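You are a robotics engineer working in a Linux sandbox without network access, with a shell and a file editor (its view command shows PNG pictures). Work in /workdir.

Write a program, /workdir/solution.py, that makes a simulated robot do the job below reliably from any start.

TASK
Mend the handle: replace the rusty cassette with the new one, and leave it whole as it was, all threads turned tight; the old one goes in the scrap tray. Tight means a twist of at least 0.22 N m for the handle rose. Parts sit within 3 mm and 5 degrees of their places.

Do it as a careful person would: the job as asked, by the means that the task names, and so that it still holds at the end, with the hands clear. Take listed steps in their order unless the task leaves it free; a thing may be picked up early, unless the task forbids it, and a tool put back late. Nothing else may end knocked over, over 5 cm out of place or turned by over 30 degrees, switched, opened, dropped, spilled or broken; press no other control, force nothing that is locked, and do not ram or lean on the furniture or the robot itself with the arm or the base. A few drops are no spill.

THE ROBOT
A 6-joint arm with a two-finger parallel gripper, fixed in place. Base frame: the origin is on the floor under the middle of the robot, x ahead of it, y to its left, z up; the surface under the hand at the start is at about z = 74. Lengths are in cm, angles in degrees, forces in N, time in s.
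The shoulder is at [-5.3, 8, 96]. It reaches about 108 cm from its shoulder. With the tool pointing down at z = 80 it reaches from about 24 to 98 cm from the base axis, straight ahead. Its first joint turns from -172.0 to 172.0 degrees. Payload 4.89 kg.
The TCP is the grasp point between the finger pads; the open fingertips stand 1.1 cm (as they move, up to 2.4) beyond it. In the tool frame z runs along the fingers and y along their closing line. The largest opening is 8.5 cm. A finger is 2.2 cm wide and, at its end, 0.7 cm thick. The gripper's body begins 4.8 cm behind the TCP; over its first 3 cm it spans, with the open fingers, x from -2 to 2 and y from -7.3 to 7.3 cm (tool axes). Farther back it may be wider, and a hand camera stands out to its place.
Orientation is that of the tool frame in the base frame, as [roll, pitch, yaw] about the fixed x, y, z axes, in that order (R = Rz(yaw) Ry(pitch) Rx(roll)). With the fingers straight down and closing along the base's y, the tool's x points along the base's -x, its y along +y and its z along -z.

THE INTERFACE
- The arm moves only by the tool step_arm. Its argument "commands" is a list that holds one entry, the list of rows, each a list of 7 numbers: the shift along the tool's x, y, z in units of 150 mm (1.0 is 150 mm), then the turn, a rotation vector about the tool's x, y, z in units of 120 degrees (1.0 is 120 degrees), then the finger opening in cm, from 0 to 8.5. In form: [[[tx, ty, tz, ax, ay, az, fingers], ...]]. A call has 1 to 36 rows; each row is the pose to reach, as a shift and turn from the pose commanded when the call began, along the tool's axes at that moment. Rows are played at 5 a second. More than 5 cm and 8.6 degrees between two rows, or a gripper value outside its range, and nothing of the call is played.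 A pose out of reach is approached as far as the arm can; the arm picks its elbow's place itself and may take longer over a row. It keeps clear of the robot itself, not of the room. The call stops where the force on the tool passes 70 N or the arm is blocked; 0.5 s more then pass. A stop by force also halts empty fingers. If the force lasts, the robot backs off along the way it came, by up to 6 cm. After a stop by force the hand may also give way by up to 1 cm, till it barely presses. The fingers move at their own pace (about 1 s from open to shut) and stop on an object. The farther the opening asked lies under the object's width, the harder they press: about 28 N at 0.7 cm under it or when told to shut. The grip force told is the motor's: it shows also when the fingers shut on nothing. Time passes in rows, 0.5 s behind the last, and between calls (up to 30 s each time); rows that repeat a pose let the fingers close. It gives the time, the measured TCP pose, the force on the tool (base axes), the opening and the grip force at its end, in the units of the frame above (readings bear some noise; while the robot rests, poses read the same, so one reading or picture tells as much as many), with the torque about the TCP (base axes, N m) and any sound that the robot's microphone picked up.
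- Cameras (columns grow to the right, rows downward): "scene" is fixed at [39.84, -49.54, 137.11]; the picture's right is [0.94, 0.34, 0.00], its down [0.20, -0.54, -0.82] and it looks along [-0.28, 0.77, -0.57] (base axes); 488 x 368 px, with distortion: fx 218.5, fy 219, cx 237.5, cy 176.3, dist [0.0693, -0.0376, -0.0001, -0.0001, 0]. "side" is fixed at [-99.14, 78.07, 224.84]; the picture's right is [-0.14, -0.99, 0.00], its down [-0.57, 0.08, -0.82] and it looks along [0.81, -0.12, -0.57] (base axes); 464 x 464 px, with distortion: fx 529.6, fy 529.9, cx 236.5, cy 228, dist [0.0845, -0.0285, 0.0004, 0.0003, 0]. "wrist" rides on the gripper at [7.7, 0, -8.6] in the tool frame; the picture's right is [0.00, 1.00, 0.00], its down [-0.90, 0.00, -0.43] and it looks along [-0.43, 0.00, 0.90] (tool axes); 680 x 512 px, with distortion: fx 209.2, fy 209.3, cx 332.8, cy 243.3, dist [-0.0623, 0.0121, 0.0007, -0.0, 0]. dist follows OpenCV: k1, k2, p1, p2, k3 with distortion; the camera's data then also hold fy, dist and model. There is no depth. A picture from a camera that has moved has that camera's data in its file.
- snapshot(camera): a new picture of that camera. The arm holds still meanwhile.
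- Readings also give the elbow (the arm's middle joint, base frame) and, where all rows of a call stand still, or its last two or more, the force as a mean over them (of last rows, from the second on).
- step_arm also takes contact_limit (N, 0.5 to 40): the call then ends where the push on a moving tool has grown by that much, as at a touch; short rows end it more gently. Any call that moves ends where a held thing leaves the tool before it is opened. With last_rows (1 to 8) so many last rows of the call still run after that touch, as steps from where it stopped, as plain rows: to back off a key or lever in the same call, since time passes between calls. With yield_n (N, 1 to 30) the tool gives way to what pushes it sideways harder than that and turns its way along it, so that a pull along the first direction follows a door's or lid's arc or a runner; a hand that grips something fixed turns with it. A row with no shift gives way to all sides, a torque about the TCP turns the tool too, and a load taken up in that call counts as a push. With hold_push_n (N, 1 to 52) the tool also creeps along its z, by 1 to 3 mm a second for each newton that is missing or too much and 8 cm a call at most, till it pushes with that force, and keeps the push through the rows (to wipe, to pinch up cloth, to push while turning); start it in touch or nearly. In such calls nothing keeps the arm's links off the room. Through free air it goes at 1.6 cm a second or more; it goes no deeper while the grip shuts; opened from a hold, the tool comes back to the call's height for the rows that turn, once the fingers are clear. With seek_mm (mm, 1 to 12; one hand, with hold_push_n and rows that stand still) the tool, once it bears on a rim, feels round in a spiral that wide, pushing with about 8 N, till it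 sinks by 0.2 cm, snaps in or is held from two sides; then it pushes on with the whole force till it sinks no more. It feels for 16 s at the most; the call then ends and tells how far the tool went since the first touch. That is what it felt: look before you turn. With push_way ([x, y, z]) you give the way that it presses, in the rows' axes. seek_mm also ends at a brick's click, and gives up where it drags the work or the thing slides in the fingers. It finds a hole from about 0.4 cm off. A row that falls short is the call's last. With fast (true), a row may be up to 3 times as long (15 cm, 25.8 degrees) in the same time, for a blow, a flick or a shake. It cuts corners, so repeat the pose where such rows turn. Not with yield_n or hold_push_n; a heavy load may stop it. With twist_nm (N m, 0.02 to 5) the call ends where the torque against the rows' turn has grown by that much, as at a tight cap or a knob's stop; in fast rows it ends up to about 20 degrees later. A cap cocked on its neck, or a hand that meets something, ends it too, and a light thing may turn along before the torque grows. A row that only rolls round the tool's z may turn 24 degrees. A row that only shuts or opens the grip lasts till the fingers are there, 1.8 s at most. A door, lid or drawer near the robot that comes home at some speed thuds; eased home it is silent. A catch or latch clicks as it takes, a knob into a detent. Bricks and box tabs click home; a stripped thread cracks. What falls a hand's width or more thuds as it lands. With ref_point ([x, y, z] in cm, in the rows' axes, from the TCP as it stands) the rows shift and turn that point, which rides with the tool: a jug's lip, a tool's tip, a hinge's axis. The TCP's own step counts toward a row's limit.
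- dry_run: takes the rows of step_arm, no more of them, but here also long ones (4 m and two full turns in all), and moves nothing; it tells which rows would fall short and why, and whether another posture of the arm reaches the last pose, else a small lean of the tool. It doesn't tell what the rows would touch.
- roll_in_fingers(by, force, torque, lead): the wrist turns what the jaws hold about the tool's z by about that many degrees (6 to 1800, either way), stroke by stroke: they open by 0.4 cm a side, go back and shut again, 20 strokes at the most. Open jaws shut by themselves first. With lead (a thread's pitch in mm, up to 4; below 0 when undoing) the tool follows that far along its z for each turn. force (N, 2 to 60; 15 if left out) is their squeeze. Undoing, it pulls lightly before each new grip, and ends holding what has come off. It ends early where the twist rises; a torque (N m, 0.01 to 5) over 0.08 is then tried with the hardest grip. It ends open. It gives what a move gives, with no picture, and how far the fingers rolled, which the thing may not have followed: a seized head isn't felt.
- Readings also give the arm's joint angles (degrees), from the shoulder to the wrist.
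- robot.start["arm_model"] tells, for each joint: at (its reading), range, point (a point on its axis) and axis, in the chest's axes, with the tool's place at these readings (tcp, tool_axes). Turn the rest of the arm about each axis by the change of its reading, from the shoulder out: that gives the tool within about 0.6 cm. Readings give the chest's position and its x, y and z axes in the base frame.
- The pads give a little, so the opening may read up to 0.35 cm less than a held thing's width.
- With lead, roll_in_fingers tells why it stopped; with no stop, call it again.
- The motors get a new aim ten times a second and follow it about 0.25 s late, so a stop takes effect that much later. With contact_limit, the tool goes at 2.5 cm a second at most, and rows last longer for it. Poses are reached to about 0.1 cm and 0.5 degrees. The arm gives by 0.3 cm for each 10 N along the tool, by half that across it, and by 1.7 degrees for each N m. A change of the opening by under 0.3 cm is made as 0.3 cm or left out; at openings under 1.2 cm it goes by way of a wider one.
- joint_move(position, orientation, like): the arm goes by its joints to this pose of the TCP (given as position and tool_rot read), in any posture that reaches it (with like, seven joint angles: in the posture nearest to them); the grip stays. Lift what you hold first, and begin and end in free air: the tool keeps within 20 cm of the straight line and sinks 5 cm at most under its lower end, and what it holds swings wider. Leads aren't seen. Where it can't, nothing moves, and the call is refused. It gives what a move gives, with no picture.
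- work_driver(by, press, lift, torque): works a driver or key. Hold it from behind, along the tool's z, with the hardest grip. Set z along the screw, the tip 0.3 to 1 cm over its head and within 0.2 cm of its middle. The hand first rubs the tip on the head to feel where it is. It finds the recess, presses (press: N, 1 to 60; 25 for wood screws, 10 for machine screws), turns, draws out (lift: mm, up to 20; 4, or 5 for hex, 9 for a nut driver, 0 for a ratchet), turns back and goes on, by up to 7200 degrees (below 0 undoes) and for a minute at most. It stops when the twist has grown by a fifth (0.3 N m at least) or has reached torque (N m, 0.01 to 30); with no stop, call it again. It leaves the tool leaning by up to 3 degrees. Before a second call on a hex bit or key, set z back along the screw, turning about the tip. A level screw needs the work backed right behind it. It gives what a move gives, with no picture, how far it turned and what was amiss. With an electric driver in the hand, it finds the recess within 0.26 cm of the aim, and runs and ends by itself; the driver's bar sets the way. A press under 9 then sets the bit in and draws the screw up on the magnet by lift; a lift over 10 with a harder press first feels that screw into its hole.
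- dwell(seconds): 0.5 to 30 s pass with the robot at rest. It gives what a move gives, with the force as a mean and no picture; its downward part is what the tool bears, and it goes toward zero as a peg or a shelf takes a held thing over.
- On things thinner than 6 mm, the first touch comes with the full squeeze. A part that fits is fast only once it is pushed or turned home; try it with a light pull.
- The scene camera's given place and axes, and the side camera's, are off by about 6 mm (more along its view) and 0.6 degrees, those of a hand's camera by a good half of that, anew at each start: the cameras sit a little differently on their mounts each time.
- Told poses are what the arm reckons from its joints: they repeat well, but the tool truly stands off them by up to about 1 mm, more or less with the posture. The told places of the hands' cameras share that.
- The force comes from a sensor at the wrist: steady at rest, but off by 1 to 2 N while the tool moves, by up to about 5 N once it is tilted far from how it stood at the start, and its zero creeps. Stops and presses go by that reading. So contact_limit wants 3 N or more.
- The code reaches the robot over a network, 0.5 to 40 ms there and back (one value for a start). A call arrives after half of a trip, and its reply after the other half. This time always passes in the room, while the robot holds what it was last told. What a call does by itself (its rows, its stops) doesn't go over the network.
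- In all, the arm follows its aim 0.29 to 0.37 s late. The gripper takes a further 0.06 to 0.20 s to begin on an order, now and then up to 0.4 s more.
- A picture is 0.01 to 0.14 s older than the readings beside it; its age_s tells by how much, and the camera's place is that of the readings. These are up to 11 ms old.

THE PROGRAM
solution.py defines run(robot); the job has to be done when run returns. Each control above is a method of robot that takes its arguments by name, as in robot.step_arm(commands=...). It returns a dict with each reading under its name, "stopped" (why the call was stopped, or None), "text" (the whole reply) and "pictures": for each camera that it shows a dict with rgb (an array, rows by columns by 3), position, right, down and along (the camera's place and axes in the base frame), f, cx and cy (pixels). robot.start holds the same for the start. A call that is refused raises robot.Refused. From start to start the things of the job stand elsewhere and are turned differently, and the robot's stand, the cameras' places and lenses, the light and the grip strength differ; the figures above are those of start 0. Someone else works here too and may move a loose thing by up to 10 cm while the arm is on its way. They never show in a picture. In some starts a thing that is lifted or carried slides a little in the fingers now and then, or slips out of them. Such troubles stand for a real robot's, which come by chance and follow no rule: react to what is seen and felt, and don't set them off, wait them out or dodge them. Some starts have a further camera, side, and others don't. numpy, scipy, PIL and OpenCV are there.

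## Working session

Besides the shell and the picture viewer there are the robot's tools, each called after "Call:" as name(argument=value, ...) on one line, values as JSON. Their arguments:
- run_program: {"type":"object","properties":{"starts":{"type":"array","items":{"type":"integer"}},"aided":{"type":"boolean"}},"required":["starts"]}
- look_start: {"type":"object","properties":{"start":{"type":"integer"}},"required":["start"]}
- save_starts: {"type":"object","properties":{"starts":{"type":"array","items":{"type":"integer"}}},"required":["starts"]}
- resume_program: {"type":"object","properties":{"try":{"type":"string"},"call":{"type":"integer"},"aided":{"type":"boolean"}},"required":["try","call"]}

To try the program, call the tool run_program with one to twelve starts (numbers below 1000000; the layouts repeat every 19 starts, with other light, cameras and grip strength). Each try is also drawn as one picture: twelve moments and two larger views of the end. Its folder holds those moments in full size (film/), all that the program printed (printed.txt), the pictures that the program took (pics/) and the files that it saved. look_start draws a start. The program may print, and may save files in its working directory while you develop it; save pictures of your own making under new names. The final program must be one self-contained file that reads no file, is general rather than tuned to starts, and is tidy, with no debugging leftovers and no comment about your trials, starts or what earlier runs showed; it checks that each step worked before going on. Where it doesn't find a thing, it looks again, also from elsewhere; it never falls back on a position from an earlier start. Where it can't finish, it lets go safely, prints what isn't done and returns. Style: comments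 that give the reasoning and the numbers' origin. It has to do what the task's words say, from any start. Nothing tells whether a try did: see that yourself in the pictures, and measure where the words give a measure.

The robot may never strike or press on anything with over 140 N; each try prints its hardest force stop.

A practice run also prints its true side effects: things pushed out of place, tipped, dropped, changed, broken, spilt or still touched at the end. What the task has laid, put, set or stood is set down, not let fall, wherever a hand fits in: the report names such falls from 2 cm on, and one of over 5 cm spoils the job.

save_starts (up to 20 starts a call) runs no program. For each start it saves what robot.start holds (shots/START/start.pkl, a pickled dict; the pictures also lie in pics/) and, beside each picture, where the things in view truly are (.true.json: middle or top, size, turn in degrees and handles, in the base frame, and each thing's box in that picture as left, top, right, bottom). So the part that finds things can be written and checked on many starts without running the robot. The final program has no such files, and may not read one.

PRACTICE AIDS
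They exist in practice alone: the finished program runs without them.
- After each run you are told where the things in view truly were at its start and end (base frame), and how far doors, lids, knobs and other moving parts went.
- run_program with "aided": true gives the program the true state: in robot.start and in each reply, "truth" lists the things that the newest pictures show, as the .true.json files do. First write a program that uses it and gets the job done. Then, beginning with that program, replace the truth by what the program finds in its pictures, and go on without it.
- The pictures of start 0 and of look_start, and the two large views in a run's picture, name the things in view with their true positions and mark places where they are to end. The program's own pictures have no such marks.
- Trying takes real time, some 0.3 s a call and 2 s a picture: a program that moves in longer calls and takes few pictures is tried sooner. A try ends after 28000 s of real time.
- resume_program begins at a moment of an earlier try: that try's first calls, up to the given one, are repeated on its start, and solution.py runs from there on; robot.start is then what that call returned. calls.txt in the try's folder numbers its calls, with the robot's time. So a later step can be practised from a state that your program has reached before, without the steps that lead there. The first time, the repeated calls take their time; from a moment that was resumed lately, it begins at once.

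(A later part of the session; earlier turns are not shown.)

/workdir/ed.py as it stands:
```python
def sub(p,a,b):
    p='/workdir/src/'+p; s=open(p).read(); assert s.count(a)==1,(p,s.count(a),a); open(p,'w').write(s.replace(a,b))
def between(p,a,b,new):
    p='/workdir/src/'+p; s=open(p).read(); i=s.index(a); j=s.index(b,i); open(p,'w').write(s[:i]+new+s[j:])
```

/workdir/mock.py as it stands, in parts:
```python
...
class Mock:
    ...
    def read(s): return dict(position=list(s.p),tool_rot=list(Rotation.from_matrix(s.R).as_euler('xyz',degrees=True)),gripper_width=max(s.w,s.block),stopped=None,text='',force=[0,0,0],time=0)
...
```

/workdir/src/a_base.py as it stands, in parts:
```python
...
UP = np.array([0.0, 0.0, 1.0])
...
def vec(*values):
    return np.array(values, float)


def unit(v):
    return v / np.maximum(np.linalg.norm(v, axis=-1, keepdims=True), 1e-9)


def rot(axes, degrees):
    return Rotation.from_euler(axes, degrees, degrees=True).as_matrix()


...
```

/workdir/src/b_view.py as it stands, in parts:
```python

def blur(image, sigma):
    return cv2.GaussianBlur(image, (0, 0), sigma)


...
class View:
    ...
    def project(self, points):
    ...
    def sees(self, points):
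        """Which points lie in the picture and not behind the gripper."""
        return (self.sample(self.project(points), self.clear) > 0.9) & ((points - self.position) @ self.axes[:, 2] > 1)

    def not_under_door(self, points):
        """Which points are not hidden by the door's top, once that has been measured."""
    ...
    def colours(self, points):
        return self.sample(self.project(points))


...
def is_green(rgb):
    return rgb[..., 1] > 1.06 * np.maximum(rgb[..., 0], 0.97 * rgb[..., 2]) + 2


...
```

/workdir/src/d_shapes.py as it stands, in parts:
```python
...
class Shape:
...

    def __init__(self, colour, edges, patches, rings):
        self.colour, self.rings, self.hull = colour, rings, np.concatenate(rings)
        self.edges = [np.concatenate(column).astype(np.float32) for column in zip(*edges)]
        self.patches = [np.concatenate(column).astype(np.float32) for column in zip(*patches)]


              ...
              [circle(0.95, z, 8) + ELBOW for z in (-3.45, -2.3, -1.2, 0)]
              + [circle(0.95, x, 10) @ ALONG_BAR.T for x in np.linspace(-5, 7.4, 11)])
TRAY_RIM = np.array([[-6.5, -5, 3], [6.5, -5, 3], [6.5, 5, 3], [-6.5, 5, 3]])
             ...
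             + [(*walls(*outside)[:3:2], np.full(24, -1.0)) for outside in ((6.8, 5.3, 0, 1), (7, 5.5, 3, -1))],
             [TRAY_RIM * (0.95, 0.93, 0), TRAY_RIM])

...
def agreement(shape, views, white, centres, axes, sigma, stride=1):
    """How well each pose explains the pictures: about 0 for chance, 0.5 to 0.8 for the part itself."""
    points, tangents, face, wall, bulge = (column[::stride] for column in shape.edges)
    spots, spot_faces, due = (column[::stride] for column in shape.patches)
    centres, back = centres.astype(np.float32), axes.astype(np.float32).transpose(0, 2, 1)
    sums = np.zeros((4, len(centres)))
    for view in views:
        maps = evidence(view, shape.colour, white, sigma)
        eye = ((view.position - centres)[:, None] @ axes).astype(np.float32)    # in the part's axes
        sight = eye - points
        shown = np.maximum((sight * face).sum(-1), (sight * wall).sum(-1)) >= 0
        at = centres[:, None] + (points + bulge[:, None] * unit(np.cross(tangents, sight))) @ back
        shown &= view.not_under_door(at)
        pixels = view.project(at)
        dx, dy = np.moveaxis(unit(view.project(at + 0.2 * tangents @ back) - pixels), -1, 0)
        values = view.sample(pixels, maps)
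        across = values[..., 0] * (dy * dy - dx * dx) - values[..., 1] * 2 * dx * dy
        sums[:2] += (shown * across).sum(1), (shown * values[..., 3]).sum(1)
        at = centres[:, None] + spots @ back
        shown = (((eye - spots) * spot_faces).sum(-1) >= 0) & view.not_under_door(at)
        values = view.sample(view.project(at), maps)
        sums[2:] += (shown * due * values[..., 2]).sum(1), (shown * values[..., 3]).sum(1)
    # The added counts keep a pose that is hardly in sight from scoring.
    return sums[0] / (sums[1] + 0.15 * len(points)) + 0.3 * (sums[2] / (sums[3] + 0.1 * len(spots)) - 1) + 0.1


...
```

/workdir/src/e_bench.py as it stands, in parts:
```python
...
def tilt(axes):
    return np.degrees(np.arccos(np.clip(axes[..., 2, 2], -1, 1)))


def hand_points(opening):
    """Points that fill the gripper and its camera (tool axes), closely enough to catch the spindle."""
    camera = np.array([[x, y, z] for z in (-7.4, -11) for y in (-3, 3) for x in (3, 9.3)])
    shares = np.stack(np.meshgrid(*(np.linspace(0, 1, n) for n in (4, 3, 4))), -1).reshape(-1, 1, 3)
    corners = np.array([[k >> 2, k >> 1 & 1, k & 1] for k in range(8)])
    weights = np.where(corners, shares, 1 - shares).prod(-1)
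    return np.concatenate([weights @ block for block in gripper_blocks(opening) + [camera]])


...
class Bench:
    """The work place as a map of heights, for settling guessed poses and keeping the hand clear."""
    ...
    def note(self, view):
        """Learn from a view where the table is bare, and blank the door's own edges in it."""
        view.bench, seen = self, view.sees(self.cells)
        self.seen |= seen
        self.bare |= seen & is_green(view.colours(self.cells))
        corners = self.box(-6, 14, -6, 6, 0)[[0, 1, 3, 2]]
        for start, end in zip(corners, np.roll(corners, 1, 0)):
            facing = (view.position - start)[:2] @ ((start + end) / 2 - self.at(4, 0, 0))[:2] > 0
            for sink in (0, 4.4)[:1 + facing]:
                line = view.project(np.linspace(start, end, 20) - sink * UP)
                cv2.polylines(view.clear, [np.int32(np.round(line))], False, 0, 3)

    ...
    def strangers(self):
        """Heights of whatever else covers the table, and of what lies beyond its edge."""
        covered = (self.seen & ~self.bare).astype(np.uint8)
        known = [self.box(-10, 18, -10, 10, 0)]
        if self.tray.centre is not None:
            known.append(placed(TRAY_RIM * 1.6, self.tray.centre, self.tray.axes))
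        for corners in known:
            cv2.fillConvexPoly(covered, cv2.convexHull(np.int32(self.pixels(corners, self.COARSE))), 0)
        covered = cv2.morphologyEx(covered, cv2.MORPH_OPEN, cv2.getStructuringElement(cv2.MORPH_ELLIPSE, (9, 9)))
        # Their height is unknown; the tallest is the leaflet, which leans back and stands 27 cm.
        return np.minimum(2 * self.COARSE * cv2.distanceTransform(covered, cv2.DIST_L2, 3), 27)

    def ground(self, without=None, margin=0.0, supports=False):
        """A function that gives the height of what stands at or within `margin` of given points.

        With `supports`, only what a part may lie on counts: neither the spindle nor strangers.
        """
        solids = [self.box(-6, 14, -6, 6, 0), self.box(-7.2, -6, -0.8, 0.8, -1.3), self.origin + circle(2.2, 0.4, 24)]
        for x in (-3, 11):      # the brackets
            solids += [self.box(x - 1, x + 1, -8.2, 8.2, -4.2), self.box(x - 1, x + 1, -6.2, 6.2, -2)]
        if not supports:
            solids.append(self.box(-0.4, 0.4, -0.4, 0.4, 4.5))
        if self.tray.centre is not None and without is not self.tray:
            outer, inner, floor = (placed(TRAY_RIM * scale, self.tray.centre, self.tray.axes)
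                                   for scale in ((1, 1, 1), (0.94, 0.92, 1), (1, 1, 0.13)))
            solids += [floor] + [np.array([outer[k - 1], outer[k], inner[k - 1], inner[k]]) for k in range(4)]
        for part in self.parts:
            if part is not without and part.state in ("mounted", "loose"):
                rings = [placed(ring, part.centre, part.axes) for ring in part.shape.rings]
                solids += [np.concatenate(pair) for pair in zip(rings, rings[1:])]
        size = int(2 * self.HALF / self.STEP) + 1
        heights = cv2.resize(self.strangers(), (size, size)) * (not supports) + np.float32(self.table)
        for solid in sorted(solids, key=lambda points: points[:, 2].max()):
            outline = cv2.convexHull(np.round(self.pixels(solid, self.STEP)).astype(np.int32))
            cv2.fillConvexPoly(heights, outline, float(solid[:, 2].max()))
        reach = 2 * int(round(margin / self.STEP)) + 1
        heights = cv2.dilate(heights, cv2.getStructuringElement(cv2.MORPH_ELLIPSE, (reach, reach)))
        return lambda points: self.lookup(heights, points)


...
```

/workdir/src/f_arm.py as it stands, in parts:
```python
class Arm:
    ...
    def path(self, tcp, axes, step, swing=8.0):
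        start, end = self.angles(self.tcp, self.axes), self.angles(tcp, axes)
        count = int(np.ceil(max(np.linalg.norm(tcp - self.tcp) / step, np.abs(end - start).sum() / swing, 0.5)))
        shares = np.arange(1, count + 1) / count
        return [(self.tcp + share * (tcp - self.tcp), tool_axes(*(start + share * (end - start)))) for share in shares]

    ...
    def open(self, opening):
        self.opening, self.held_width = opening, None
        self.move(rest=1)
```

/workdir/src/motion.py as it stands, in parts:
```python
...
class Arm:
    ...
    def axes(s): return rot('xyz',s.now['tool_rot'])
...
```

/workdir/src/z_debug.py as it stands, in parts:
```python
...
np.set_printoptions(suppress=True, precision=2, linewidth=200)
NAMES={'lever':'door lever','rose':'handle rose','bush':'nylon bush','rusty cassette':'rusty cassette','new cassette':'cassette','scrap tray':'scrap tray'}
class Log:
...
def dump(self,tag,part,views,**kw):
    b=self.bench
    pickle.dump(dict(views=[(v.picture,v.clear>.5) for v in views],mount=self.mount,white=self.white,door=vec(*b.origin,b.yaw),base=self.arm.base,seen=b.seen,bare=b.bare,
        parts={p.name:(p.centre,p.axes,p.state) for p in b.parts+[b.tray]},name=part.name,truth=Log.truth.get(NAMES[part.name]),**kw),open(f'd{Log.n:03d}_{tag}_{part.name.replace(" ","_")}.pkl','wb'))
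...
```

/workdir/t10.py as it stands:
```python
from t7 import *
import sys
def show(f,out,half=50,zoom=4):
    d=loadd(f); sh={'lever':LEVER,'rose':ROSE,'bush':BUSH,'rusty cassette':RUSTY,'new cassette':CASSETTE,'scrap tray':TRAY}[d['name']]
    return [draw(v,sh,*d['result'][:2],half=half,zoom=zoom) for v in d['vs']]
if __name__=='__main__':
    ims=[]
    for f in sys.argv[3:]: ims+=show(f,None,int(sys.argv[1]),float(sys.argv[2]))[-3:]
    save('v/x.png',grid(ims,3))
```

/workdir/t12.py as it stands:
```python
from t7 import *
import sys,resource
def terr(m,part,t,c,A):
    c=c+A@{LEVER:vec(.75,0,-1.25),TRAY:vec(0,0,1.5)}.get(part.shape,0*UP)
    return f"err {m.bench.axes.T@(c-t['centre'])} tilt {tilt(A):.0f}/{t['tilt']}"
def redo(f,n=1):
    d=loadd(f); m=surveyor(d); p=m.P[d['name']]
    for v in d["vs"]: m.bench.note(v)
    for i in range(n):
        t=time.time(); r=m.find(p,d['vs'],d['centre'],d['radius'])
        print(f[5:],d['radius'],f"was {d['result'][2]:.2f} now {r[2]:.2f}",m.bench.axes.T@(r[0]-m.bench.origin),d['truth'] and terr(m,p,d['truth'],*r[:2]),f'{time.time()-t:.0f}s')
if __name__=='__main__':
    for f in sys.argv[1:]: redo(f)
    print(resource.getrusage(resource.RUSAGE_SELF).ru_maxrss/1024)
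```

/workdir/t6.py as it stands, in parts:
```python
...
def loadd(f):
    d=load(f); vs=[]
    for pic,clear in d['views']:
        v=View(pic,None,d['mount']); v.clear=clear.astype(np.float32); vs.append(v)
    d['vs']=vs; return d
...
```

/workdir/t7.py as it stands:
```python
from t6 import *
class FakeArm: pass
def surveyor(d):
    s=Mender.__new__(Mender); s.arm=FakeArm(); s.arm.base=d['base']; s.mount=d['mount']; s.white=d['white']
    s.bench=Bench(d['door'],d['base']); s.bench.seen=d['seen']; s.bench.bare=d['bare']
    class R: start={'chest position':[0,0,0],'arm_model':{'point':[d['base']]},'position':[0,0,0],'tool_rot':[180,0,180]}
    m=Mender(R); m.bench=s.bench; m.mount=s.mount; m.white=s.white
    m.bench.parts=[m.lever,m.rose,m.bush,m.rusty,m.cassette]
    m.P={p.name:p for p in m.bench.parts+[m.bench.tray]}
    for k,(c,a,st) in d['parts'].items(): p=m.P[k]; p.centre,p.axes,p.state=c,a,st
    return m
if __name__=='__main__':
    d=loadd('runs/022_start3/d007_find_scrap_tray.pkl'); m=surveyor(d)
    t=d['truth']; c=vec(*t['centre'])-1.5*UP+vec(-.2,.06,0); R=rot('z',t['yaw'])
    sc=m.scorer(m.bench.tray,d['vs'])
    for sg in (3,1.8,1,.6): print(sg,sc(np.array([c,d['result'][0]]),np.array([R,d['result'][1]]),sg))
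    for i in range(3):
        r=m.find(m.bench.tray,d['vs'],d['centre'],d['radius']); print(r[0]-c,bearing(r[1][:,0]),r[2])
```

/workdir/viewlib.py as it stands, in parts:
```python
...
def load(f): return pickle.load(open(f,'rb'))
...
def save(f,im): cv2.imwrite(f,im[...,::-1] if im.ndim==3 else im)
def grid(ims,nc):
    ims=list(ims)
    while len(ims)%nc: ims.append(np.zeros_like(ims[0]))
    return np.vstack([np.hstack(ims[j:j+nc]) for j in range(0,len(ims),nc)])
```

```bash
cd /workdir; cat > t15.py <<'E'
from t12 import *
rows=[]
for f in sorted(glob.glob('runs/02[3-5]_start*/d*_find_*.pkl')):
    d=load(f); t=d['truth']
    if not t: continue
    c,A,s=d['result']; b=Bench(d['door'],d['base'])
    c=c+A@{'lever':vec(.75,0,-1.25),'scrap tray':vec(0,0,1.5)}.get(d['name'],0*UP)
    e=np.linalg.norm(c-t['centre']); within=np.abs(np.subtract(t['centre'],d['centre'])[:2]).max()<d['radius']
    rows.append((f,d['name'],d['radius'],s,e,tilt(A),t['tilt'],within,b.axes.T@(c-b.origin),b.axes.T@(t['centre']-b.origin)))
pickle.dump(rows,open('v/finds.pkl','wb'))
print(len(rows))
for r in rows:
    if r[4]>1.2 and r[3]>.33: print(r[0][5:],r[2],f'{r[3]:.2f} e {r[4]:.1f} tilt {r[5]:.0f}/{r[6]}',r[7],r[8],r[9])
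E
python t15.py; python - <<'E'
import json,glob,numpy as np
for s in range(19):
    o={}
    for f in glob.glob(f'/workdir/shots/{s}/pics/*.true.json'):
        d=json.load(open(f)); d=d if isinstance(d,list) else d.get('things',d)
        for t in d: o[t['name']]=t
    if 'handle rose' not in o: continue
    r=o['handle rose']; a=np.radians(r['yaw']); R=np.array([[np.cos(a),np.sin(a)],[-np.sin(a),np.cos(a)]])
    print(s,{k:(np.round(R@(np.array(v['centre'][:2])-r['centre'][:2]),0).tolist(),v.get('size')) for k,v in o.items() if 'centre' in v and k not in('handle rose','nylon bush','door lever','rusty cassette','cassette','scrap tray')})
E
```

```text
343
023_start18/d007_find_new_cassette.pkl 38 0.34 e 44.5 tilt 37/0 True [ 13.24 -35.87  -2.48] [ 7.43  8.18 -3.93]
023_start18/d025_find_new_cassette.pkl 38 0.42 e 10.8 tilt 135/0 True [-1.94 13.23 -2.33] [ 7.43  8.18 -3.93]
023_start18/d032_find_new_cassette.pkl 38 0.39 e 44.6 tilt 71/0 True [-30.03  32.35  -2.63] [ 7.43  8.18 -3.93]
023_start2/d010_find_lever.pkl 14 0.39 e 1.6 tilt 23/28 True [ 6.35 -0.24  2.35] [ 6.27 -0.2   3.95]
024_start17/d058_find_lever.pkl 12 0.38 e 34.3 tilt 146/90 False [ 6.93 19.1  -1.56] [ 13.43 -14.52  -3.47]
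024_start17/d061_find_lever.pkl 4 0.33 e 34.5 tilt 32/90 False [11.24 19.75 -0.63] [ 13.43 -14.52  -3.47]
024_start17/d064_find_lever.pkl 12 0.38 e 20.1 tilt 92/90 False [6.95 4.   0.73] [ 13.43 -14.52  -3.47]
024_start17/d070_find_lever.pkl 12 0.36 e 33.1 tilt 143/90 False [10.1  18.33 -1.47] [ 13.43 -14.52  -3.47]
024_start17/d073_find_lever.pkl 4 0.34 e 36.2 tilt 44/90 False [ 5.41 20.43  1.38] [ 13.43 -14.52  -3.47]
024_start17/d076_find_lever.pkl 12 0.40 e 20.0 tilt 98/90 False [7.28 4.04 0.89] [ 13.43 -14.52  -3.47]
024_start17/d082_find_lever.pkl 12 0.36 e 33.1 tilt 149/90 False [10.4  18.37 -1.36] [ 13.43 -14.52  -3.47]
024_start7/d036_find_rusty_cassette.pkl 12 0.46 e 1.4 tilt 142/0 True [23.06 -7.77 -2.09] [23.32 -7.75 -3.51]
025_start0/d016_find_bush.pkl 18 0.64 e 34.1 tilt 46/0 True [ 9.13 -4.41  2.05] [-18.41 -23.65  -3.83]
025_start0/d040_find_rose.pkl 18 0.53 e 15.9 tilt 56/146 True [12.01 19.12 -1.92] [10.3   3.79  2.07]
025_start0/d043_find_rose.pkl 4 0.45 e 16.1 tilt 62/146 False [12.48 19.29 -1.88] [10.3   3.79  2.07]
025_start0/d048_find_rose.pkl 38 0.58 e 26.7 tilt 103/146 True [24.6  25.98 -1.93] [10.3   3.79  2.07]
025_start0/d051_find_rose.pkl 6 0.38 e 22.2 tilt 73/146 False [21.61 22.51 -1.58] [10.3   3.79  2.07]
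025_start0/d054_find_rose.pkl 4 0.48 e 16.9 tilt 71/146 False [17.56 18.63 -1.39] [10.3   3.79  2.07]
025_start0/d057_find_rose.pkl 18 0.58 e 23.6 tilt 63/146 True [-4.1  22.15 -1.57] [10.3   3.79  2.07]
025_start0/d060_find_rose.pkl 4 0.51 e 26.1 tilt 62/146 False [-7.2  22.74 -1.81] [10.3   3.79  2.07]
025_start0/d115_find_rose.pkl 18 0.64 e 45.4 tilt 124/180 False [-12.45  23.34  -1.79] [  7.02 -17.58  -3.63]
025_start0/d118_find_rose.pkl 4 0.59 e 45.3 tilt 124/180 False [-12.4   23.26  -1.69] [  7.02 -17.58  -3.63]
025_start1/d041_find_rose.pkl 18 0.88 e 15.2 tilt 179/180 True [  3.85 -17.34  -3.43] [ 5.1  -2.76  0.83]
025_start1/d069_find_bush.pkl 18 0.55 e 21.9 tilt 134/0 True [  5.26 -37.09  -3.14] [  7.87 -15.33  -3.77]
025_start1/d083_find_bush.pkl 18 0.75 e 22.3 tilt 134/0 True [ 10.32 -37.48  -3.5 ] [  7.87 -15.33  -3.77]
025_start1/d097_find_bush.pkl 18 0.68 e 22.1 tilt 134/0 True [  9.98 -37.32  -3.31] [  7.87 -15.33  -3.77]
025_start1/d111_find_bush.pkl 18 0.55 e 22.7 tilt 46/0 True [  7.25 -38.04  -2.63] [  7.87 -15.33  -3.77]
025_start1/d125_find_bush.pkl 18 0.73 e 22.2 tilt 134/0 True [  7.56 -37.49  -3.51] [  7.87 -15.33  -3.77]
025_start1/d139_find_bush.pkl 18 0.64 e 22.3 tilt 134/0 True [  6.51 -37.55  -3.47] [  7.87 -15.33  -3.77]
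025_start17/d031_find_rose.pkl 18 0.39 e 11.9 tilt 73/90 True [ 9.82 -2.64  4.19] [  9.56 -12.88  -1.76]
025_start17/d034_find_rose.pkl 4 0.34 e 12.2 tilt 78/90 False [10.27 -2.32  4.23] [  9.56 -12.88  -1.76]
025_start17/d039_find_rose.pkl 38 0.55 e 46.1 tilt 108/90 True [-9.43 29.09 -1.88] [  9.56 -12.88  -1.76]
025_start17/d045_find_rose.pkl 4 0.52 e 35.8 tilt 68/90 False [-1.46 21.23 -1.58] [  9.56 -12.88  -1.76]
025_start17/d048_find_rose.pkl 18 0.50 e 32.1 tilt 97/90 False [13.77 18.89 -1.79] [  9.56 -12.88  -1.76]
025_start17/d051_find_rose.pkl 4 0.46 e 32.2 tilt 83/90 False [12.1  19.25 -1.84] [  9.56 -12.88  -1.76]
025_start17/d054_find_rose.pkl 18 0.62 e 43.5 tilt 112/90 False [37.93 20.06 -1.59] [  9.56 -12.88  -1.76]
025_start17/d062_find_rose.pkl 38 0.61 e 47.5 tilt 110/90 True [-11.44  29.75  -1.76] [  9.56 -12.88  -1.76]
025_start17/d065_find_rose.pkl 6 0.43 e 53.0 tilt 95/90 False [-8.71 36.89 -1.67] [  9.56 -12.88  -1.76]
025_start17/d068_find_rose.pkl 4 0.50 e 56.3 tilt 103/90 False [-12.75  38.86  -1.81] [  9.56 -12.88  -1.76]
025_start17/d085_find_bush.pkl 38 0.44 e 35.5 tilt 46/0 True [ 28.66 -36.35  -2.59] [ 6.87 -8.36 -3.76]
025_start17/d088_find_bush.pkl 6 0.81 e 39.8 tilt 90/0 False [ 29.68 -40.94  -2.08] [ 6.87 -8.36 -3.76]
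025_start17/d109_find_new_cassette.pkl 38 0.43 e 61.4 tilt 149/90 True [  6.95 -37.13  -3.08] [33.19 18.35 -2.46]
025_start17/d129_find_new_cassette.pkl 38 0.40 e 45.2 tilt 107/90 True [-11.35  25.88  -2.67] [33.19 18.35 -2.46]
025_start17/d135_find_new_cassette.pkl 38 0.38 e 53.1 tilt 47/90 True [-19.13   9.47  -2.94] [33.19 18.35 -2.46]
025_start17/d150_find_rose.pkl 18 0.66 e 50.5 tilt 99/180 False [-10.16  33.34  -1.99] [ 11.96 -12.03  -3.56]
025_start17/d153_find_rose.pkl 4 0.39 e 55.4 tilt 98/180 False [-10.13  38.7   -1.9 ] [ 11.96 -12.03  -3.56]
025_start18/d016_find_bush.pkl 18 0.35 e 26.7 tilt 88/180 False [15.43 -1.35 -2.71] [  5.53 -26.1   -3.74]
025_start18/d019_find_bush.pkl 4 0.35 e 27.6 tilt 79/180 False [16.09 -0.58 -2.6 ] [  5.53 -26.1   -3.74]
025_start18/d102_find_rose.pkl 18 0.42 e 37.7 tilt 43/90 False [11.3  12.09 -2.14] [ -6.06 -21.38  -1.74]
025_start18/d105_find_rose.pkl 4 0.38 e 41.1 tilt 74/90 False [15.06 13.91 -1.49] [ -6.06 -21.38  -1.74]
025_start18/d110_find_rose.pkl 38 0.54 e 54.0 tilt 138/90 True [ 45.69 -36.7   -2.3 ] [ -6.06 -21.38  -1.74]
025_start18/d113_find_rose.pkl 6 0.36 e 54.4 tilt 90/90 False [ 45.47 -38.73  -1.82] [ -6.06 -21.38  -1.74]
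025_start18/d116_find_rose.pkl 4 0.46 e 23.6 tilt 44/90 False [-0.18  1.08  2.72] [ -6.06 -21.38  -1.74]
025_start18/d119_find_rose.pkl 18 0.66 e 36.2 tilt 59/90 False [-12.79  14.23  -1.59] [ -6.06 -21.38  -1.74]
025_start18/d122_find_rose.pkl 4 0.49 e 36.5 tilt 68/90 False [-12.13  14.59  -1.43] [ -6.06 -21.38  -1.74]
025_start18/d125_find_rose.pkl 18 0.54 e 25.9 tilt 137/90 False [7.45 0.37 2.37] [ -6.06 -21.38  -1.74]
025_start18/d128_find_rose.pkl 4 0.41 e 28.2 tilt 43/90 False [9.37 1.73 3.05] [ -6.06 -21.38  -1.74]
025_start18/d133_find_rose.pkl 38 0.56 e 53.6 tilt 136/90 True [ 45.35 -36.52  -2.17] [ -6.06 -21.38  -1.74]
025_start18/d139_find_rose.pkl 38 0.51 e 48.1 tilt 138/90 True [ 39.64 -36.32  -2.08] [ -6.06 -21.38  -1.74]
025_start18/d142_find_rose.pkl 6 0.44 e 44.5 tilt 101/90 False [ 34.67 -39.38  -1.95] [ -6.06 -21.38  -1.74]
025_start18/d145_find_rose.pkl 38 0.50 e 65.2 tilt 30/90 True [24.99 35.91 -2.37] [ -6.06 -21.38  -1.74]
025_start18/d151_find_rose.pkl 18 0.38 e 27.6 tilt 100/90 False [6.96 2.62 2.55] [ -6.06 -21.38  -1.74]
025_start18/d159_find_rose.pkl 38 0.67 e 53.8 tilt 138/90 True [ 44.76 -38.94  -2.15] [ -6.06 -21.38  -1.74]
025_start18/d162_find_rose.pkl 6 0.60 e 58.4 tilt 95/90 False [ 48.08 -43.22  -1.66] [ -6.06 -21.38  -1.74]
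025_start18/d165_find_rose.pkl 4 0.71 e 54.7 tilt 88/90 False [ 45.28 -40.33  -1.62] [ -6.06 -21.38  -1.74]
025_start4/d048_find_rose.pkl 18 0.70 e 23.8 tilt 138/90 True [  4.26 -39.29  -2.26] [  3.25 -15.53  -1.77]
025_start4/d051_find_rose.pkl 4 0.47 e 29.0 tilt 94/90 False [  0.92 -44.47  -1.73] [  3.25 -15.53  -1.77]
025_start4/d054_find_rose.pkl 18 0.62 e 50.3 tilt 48/90 False [ -1.29 -65.64  -1.76] [  3.25 -15.53  -1.77]
025_start4/d057_find_rose.pkl 4 0.52 e 50.1 tilt 78/90 False [ -3.56 -65.19  -1.78] [  3.25 -15.53  -1.77]
025_start4/d060_find_rose.pkl 18 0.60 e 67.5 tilt 130/90 False [  1.97 -83.05  -2.03] [  3.25 -15.53  -1.77]
025_start6/d026_find_rose.pkl 18 0.70 e 23.3 tilt 138/90 True [ 21.9  -36.62  -2.17] [ 23.24 -13.34  -1.8 ]
025_start6/d029_find_rose.pkl 4 0.51 e 27.0 tilt 22/90 False [0.46 0.2  3.6 ] [ 23.24 -13.34  -1.8 ]
025_start6/d032_find_rose.pkl 18 0.58 e 40.9 tilt 126/90 False [-5.14 16.06 -2.04] [ 23.24 -13.34  -1.8 ]
025_start6/d035_find_rose.pkl 4 0.56 e 45.4 tilt 51/90 False [-11.2   16.17  -1.62] [ 23.24 -13.34  -1.8 ]
025_start6/d067_find_new_cassette.pkl 38 0.33 e 25.9 tilt 148/0 True [  7.48 -36.63  -3.06] [ 20.05 -13.97  -4.  ]
025_start6/d073_find_new_cassette.pkl 6 0.49 e 55.4 tilt 132/0 False [-25.07  18.07  -2.87] [ 20.05 -13.97  -4.  ]
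025_start6/d076_find_rose.pkl 18 0.69 e 50.5 tilt 125/180 False [-18.81  17.26  -1.7 ] [ 21.18 -13.55  -2.8 ]
025_start6/d079_find_rose.pkl 4 0.63 e 51.6 tilt 44/180 False [-20.34  17.01  -1.89] [ 21.18 -13.55  -2.8 ]
025_start9/d072_find_new_cassette.pkl 38 0.39 e 19.5 tilt 149/180 True [  8.6  -36.26  -3.26] [  3.78 -17.41  -4.  ]
0 {}
1 {}
2 {}
3 {}
4 {}
5 {}
6 {}
7 {}
8 {}
9 {}
10 {}
11 {}
12 {}
13 {}
14 {}
15 {}
16 {}
17 {'leaflet': ([14.0, 28.0], [42.0, 19.3, 26.5])}
18 {}
```

```bash
cd /workdir && python t10.py 70 2.5 runs/025_start0/d016_find_bush.pkl runs/025_start1/d083_find_bush.pkl runs/025_start18/d125_find_rose.pkl runs/025_start6/d026_find_rose.pkl; grep -h -o "lever rest middle[^;]*" -r runs/*/film.json 2>/dev/null | head -3; python - <<'E'
import sys; sys.path.insert(0,'/workdir')
from t12 import *
seen=set()
for f in sorted(glob.glob('runs/021_start*/s*.pkl')):
    s=f.split('/')[1]
    if s in seen: continue
    d=load(f); T={o['name']:o for o in d.get('truth',[])}
    if 'lever rest' in T and 'handle rose' in T:
        r=T['handle rose']; R=rot('z',r['yaw']); seen.add(s)
        print(s,{k:(R.T@np.subtract(v['centre'],r['centre']),np.hypot(v['centre'][0]-6,v['centre'][1]).round(),v.get('size')) for k,v in T.items() if k not in SH and 'centre' in v and k!='scrap tray'})
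E
```

```text
021_start0 {'leaflet': (array([ 1.84, 31.11,  8.  ]), np.float64(113.0), [42.0, 19.3, 26.5]), 'lever rest': (array([-27.51,   8.98,  -3.2 ]), np.float64(112.0), [16.0, 6.0, 4.3])}
021_start1 {'leaflet': (array([-0.07, 25.53,  8.  ]), np.float64(100.0), [42.0, 19.3, 26.5]), 'lever rest': (array([-27.51,   8.98,  -3.2 ]), np.float64(105.0), [16.0, 6.0, 4.3])}
021_start10 {'leaflet': (array([11.03, 23.19,  8.  ]), np.float64(102.0), [42.0, 19.3, 26.5]), 'lever rest': (array([-27.44,   9.05,  -3.2 ]), np.float64(106.0), [16.0, 6.0, 4.3])}
021_start11 {'leaflet': (array([ 1.06, 28.35,  8.  ]), np.float64(111.0), [42.0, 19.3, 26.5]), 'lever rest': (array([-27.51,   8.98,  -3.2 ]), np.float64(112.0), [16.0, 6.0, 4.3])}
021_start2 {'lever rest': (array([-27.51,   8.98,  -3.2 ]), np.float64(116.0), [16.0, 6.0, 4.3]), 'leaflet': (array([10.18, 34.65,  8.  ]), np.float64(115.0), [42.0, 19.3, 26.5])}
021_start3 {'leaflet': (array([ 9.76, 30.26,  8.  ]), np.float64(98.0), [42.0, 19.3, 26.5]), 'lever rest': (array([-27.51,   8.98,  -3.2 ]), np.float64(102.0), [16.0, 6.0, 4.3])}
021_start4 {'lever rest': (array([-27.51,   8.98,  -3.2 ]), np.float64(102.0), [16.0, 6.0, 4.3]), 'leaflet': (array([ 7.78, 34.51,  8.  ]), np.float64(103.0), [42.0, 19.3, 26.5])}
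021_start5 {'leaflet': (array([-2.47, 28.92,  8.  ]), np.float64(105.0), [42.0, 19.3, 26.5]), 'lever rest': (array([-27.51,   8.98,  -3.2 ]), np.float64(105.0), [16.0, 6.0, 4.3])}
021_start6 {'leaflet': (array([-9.69, 26.52,  8.  ]), np.float64(118.0), [42.0, 19.3, 26.5]), 'lever rest': (array([-27.51,   8.98,  -3.2 ]), np.float64(116.0), [16.0, 6.0, 4.3])}
021_start7 {'leaflet': (array([ 5.23, 31.68,  8.  ]), np.float64(99.0), [42.0, 19.3, 26.5]), 'lever rest': (array([-27.51,   8.98,  -3.2 ]), np.float64(98.0), [16.0, 6.0, 4.3])}
021_start8 {'lever rest': (array([-27.51,   8.98,  -3.2 ]), np.float64(105.0), [16.0, 6.0, 4.3]), 'leaflet': (array([ 9.69, 33.73,  8.  ]), np.float64(109.0), [42.0, 19.3, 26.5])}
021_start9 {'lever rest': (array([-27.51,   8.98,  -3.2 ]), np.float64(98.0), [16.0, 6.0, 4.3]), 'leaflet': (array([13.86, 32.67,  8.  ]), np.float64(94.0), [42.0, 19.3, 26.5])}
```

View /workdir/v/x.png

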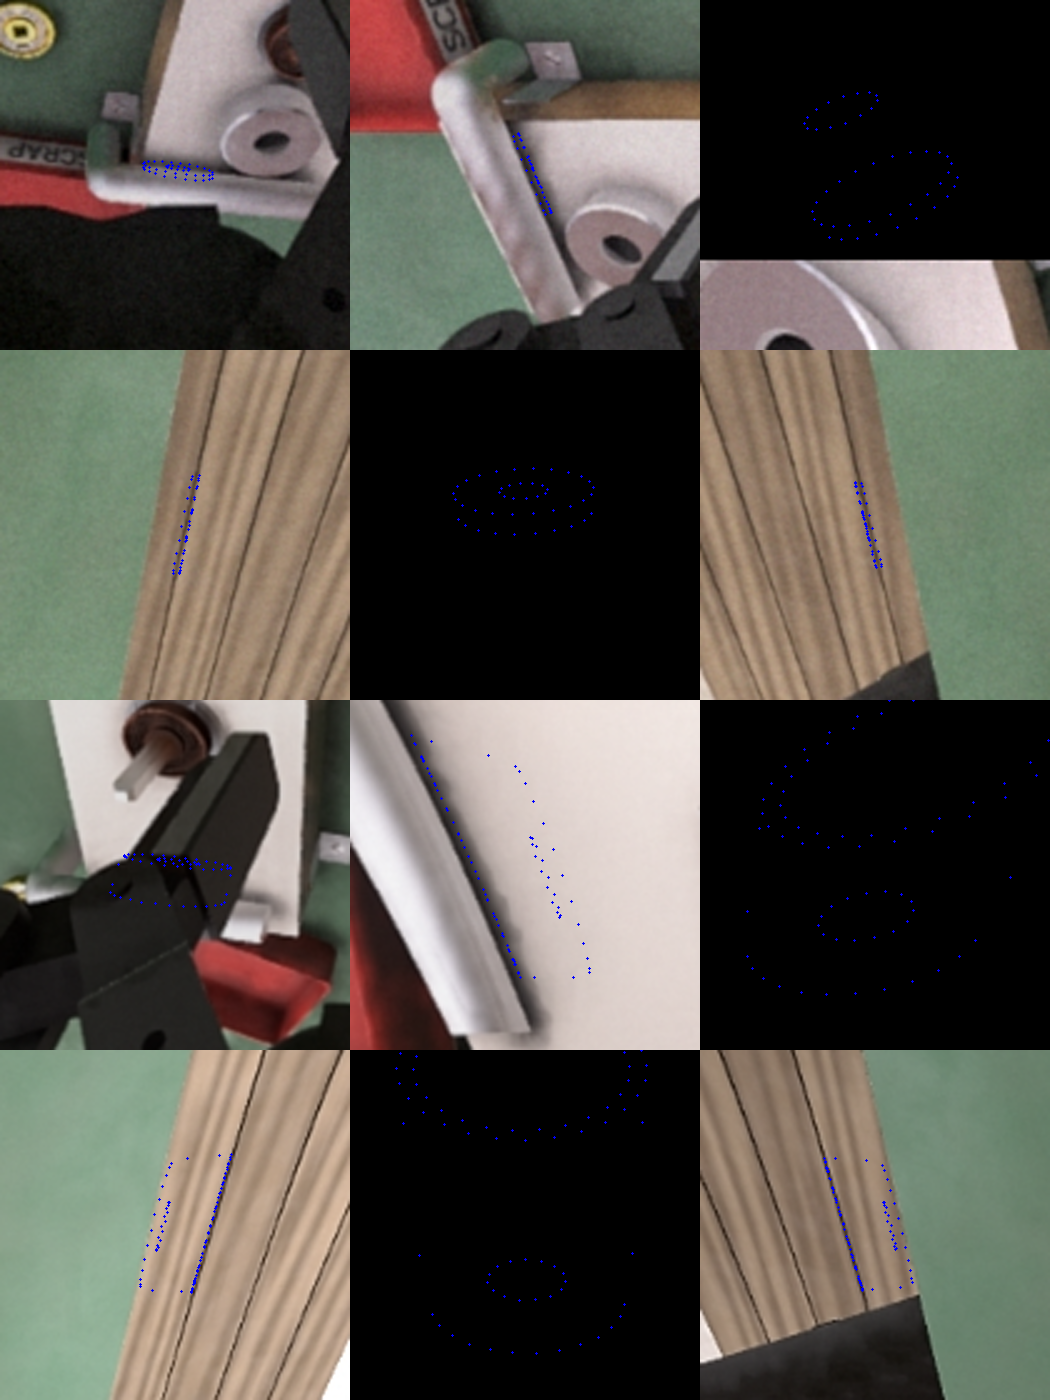

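```bash
cd /workdir && cp -r src v/src_0245 && python - <<'E'
from ed import *
# hand model
sub('e_bench.py','''    """Points that fill the gripper and its camera (tool axes), closely enough to catch the spindle."""
    camera = np.array([[x, y, z] for z in (-7.4, -11) for y in (-3, 3) for x in (3, 9.3)])
''','''    """Points that fill the gripper and its camera (tool axes), closely enough to catch the spindle."""
    # The camera and its collar, as felt by leaning the hand onto the table.
    camera = np.array([[x, y, z] for z, far in ((-8.1, 8.8), (-11, 10)) for y in (-3, 3) for x in (-5.3, far)])
''')
# openness weight
sub('d_shapes.py','''    def __init__(self, colour, edges, patches, rings):
        self.colour, self.rings, self.hull = colour, rings, np.concatenate(rings)
''','''    def __init__(self, colour, edges, patches, rings, disc=True):
        self.colour, self.rings, self.hull, self.disc = colour, rings, np.concatenate(rings), disc
''')
sub('d_shapes.py','''for x in np.linspace(-5, 7.4, 11)])''','''for x in np.linspace(-5, 7.4, 11)], disc=False)''')
sub('d_shapes.py','''[TRAY_RIM * (0.95, 0.93, 0), TRAY_RIM])''','''[TRAY_RIM * (0.95, 0.93, 0), TRAY_RIM], disc=False)''')
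sub('d_shapes.py','''        sums[:2] += (shown * across).sum(1), (shown * values[..., 3]).sum(1)
''','''        # Seen edge-on, a disc would match any straight line, so such a view counts for little.
        weight = np.minimum(np.abs(unit(eye)[:, 0, 2]) / 0.6, 1) ** 2 if shape.disc else 1
        sums[:2] += weight * (shown * across).sum(1), weight * (shown * values[..., 3]).sum(1)
''')
sub('e_bench.py','''        """Learn from a view where the table is bare, and blank the door's own edges in it."""
        view.bench, seen = self, view.sees(self.cells)
        self.seen |= seen
        self.bare |= seen & is_green(view.colours(self.cells))
''','''        """Learn from a view where the table is bare, and blank the clutter and the door's edges in it."""
        view.bench, seen, rgb = self, view.sees(self.cells), view.colours(self.cells)
        self.seen |= seen
        self.bare |= seen & is_green(rgb)
        # What covers the table over a width of 9 cm, and is neither door nor red tray, is no part either.
        known = is_green(rgb) | (rgb[..., 0] > 1.9 * rgb[..., 1])
        wide = cv2.morphologyEx(np.uint8(~(seen & known) & view.not_under_door(self.cells)), cv2.MORPH_OPEN, round_kernel(15))
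        wide = cv2.dilate(wide * seen, round_kernel(5))
        for outline in cv2.findContours(wide, cv2.RETR_EXTERNAL, cv2.CHAIN_APPROX_NONE)[0]:
            cv2.fillPoly(view.clear, [np.int32(view.project(self.cells[outline[:, 0, 1], outline[:, 0, 0]]))], 0)
''')
sub('e_bench.py','cv2.getStructuringElement(cv2.MORPH_ELLIPSE, (9, 9))','round_kernel(9)')
sub('e_bench.py','cv2.getStructuringElement(cv2.MORPH_ELLIPSE, (reach, reach))','round_kernel(reach)')
sub('a_base.py','''def blur(image, sigma):''','''def round_kernel(size):
    return cv2.getStructuringElement(cv2.MORPH_ELLIPSE, (size, size))


def blur(image, sigma):''')
E
cat > t16.py <<'E'
from t12 import *
ims=[]
for f in sys.argv[1:]:
    d=loadd(f); m=surveyor(d); b=m.bench
    for v in d['vs'][-3:]:
        b.note(v); im=v.picture['rgb'].copy(); im[v.clear<.5]=im[v.clear<.5]//2+np.uint8([0,0,110]); ims.append(cv2.resize(im,(453,341),interpolation=cv2.INTER_AREA))
save('v/x.png',grid(ims,3))
E
python t16.py runs/025_start0/d040_find_rose.pkl runs/025_start1/d083_find_bush.pkl runs/025_start17/d039_find_rose.pkl runs/025_start6/d026_find_rose.pkl
```

```text
Traceback (most recent call last):
  File "<stdin>", line 39, in <module>
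  File "/workdir/ed.py", line 2, in sub
    p='/workdir/src/'+p; s=open(p).read(); assert s.count(a)==1,(p,s.count(a),a); open(p,'w').write(s.replace(a,b))
                                                  ^^^^^^^^^^^^^
AssertionError: ('/workdir/src/a_base.py', 0, 'def blur(image, sigma):')
Traceback (most recent call last):
  File "/workdir/t16.py", line 6, in <module>
    b.note(v); im=v.picture['rgb'].copy(); im[v.clear<.5]=im[v.clear<.5]//2+np.uint8([0,0,110]); ims.append(cv2.resize(im,(453,341),interpolation=cv2.INTER_AREA))
    ~~~~~~^^^
  File "<string>", line 68, in note
NameError: name 'round_kernel' is not defined
```

View /workdir/v/x.png

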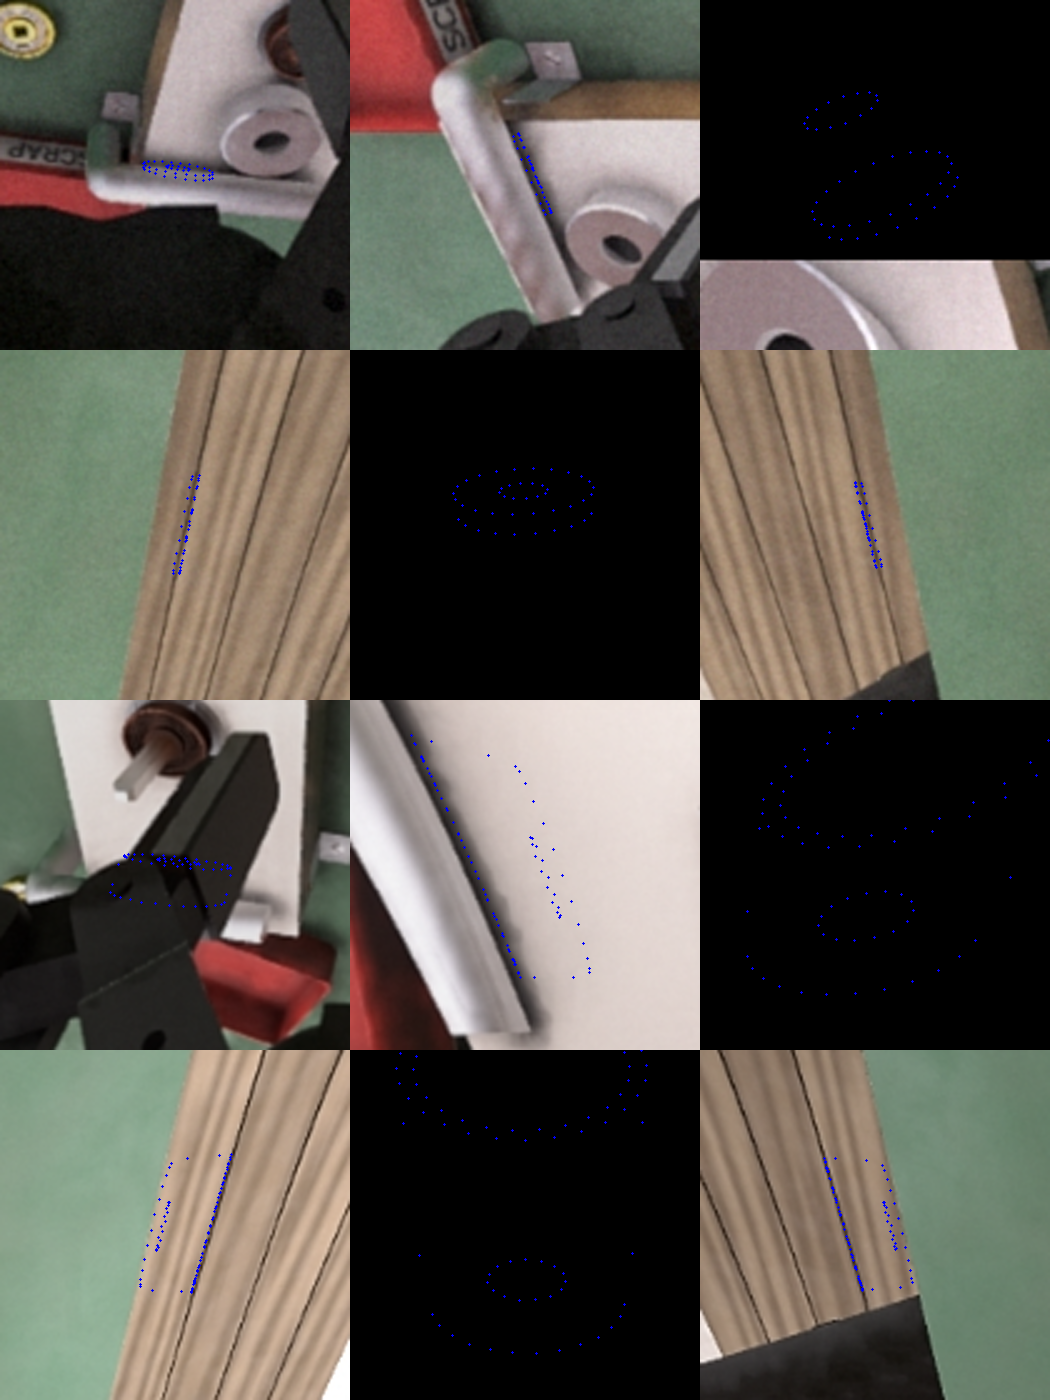

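```bash
cd /workdir && python - <<'E'
from ed import *
sub('b_view.py','''def blur(image, sigma):''','''def round_kernel(size):
    return cv2.getStructuringElement(cv2.MORPH_ELLIPSE, (size, size))


def blur(image, sigma):''') if 'def blur' in open('src/b_view.py').read() else print('elsewhere')
E
grep -n "def blur" src/*.py; head -5 src/b_view.py
```

```text
src/b_view.py:7:def blur(image, sigma):


def round_kernel(size):
    return cv2.getStructuringElement(cv2.MORPH_ELLIPSE, (size, size))
```

```bash
cd /workdir && python - <<'E'
from ed import *
sub('e_bench.py','''        for outline in cv2.findContours(wide, cv2.RETR_EXTERNAL, cv2.CHAIN_APPROX_NONE)[0]:
            cv2.fillPoly(view.clear, [np.int32(view.project(self.cells[outline[:, 0, 1], outline[:, 0, 0]]))], 0)
''','''        outlines = cv2.findContours(wide, cv2.RETR_LIST, cv2.CHAIN_APPROX_NONE)[0]
        cv2.fillPoly(view.clear, [np.int32(view.project(self.cells[line[:, 0, 1], line[:, 0, 0]])) for line in outlines], 0)
''')
E
python t16.py runs/025_start0/d040_find_rose.pkl runs/025_start1/d083_find_bush.pkl runs/025_start17/d039_find_rose.pkl runs/025_start6/d026_find_rose.pkl
```

```text
(no output)
```

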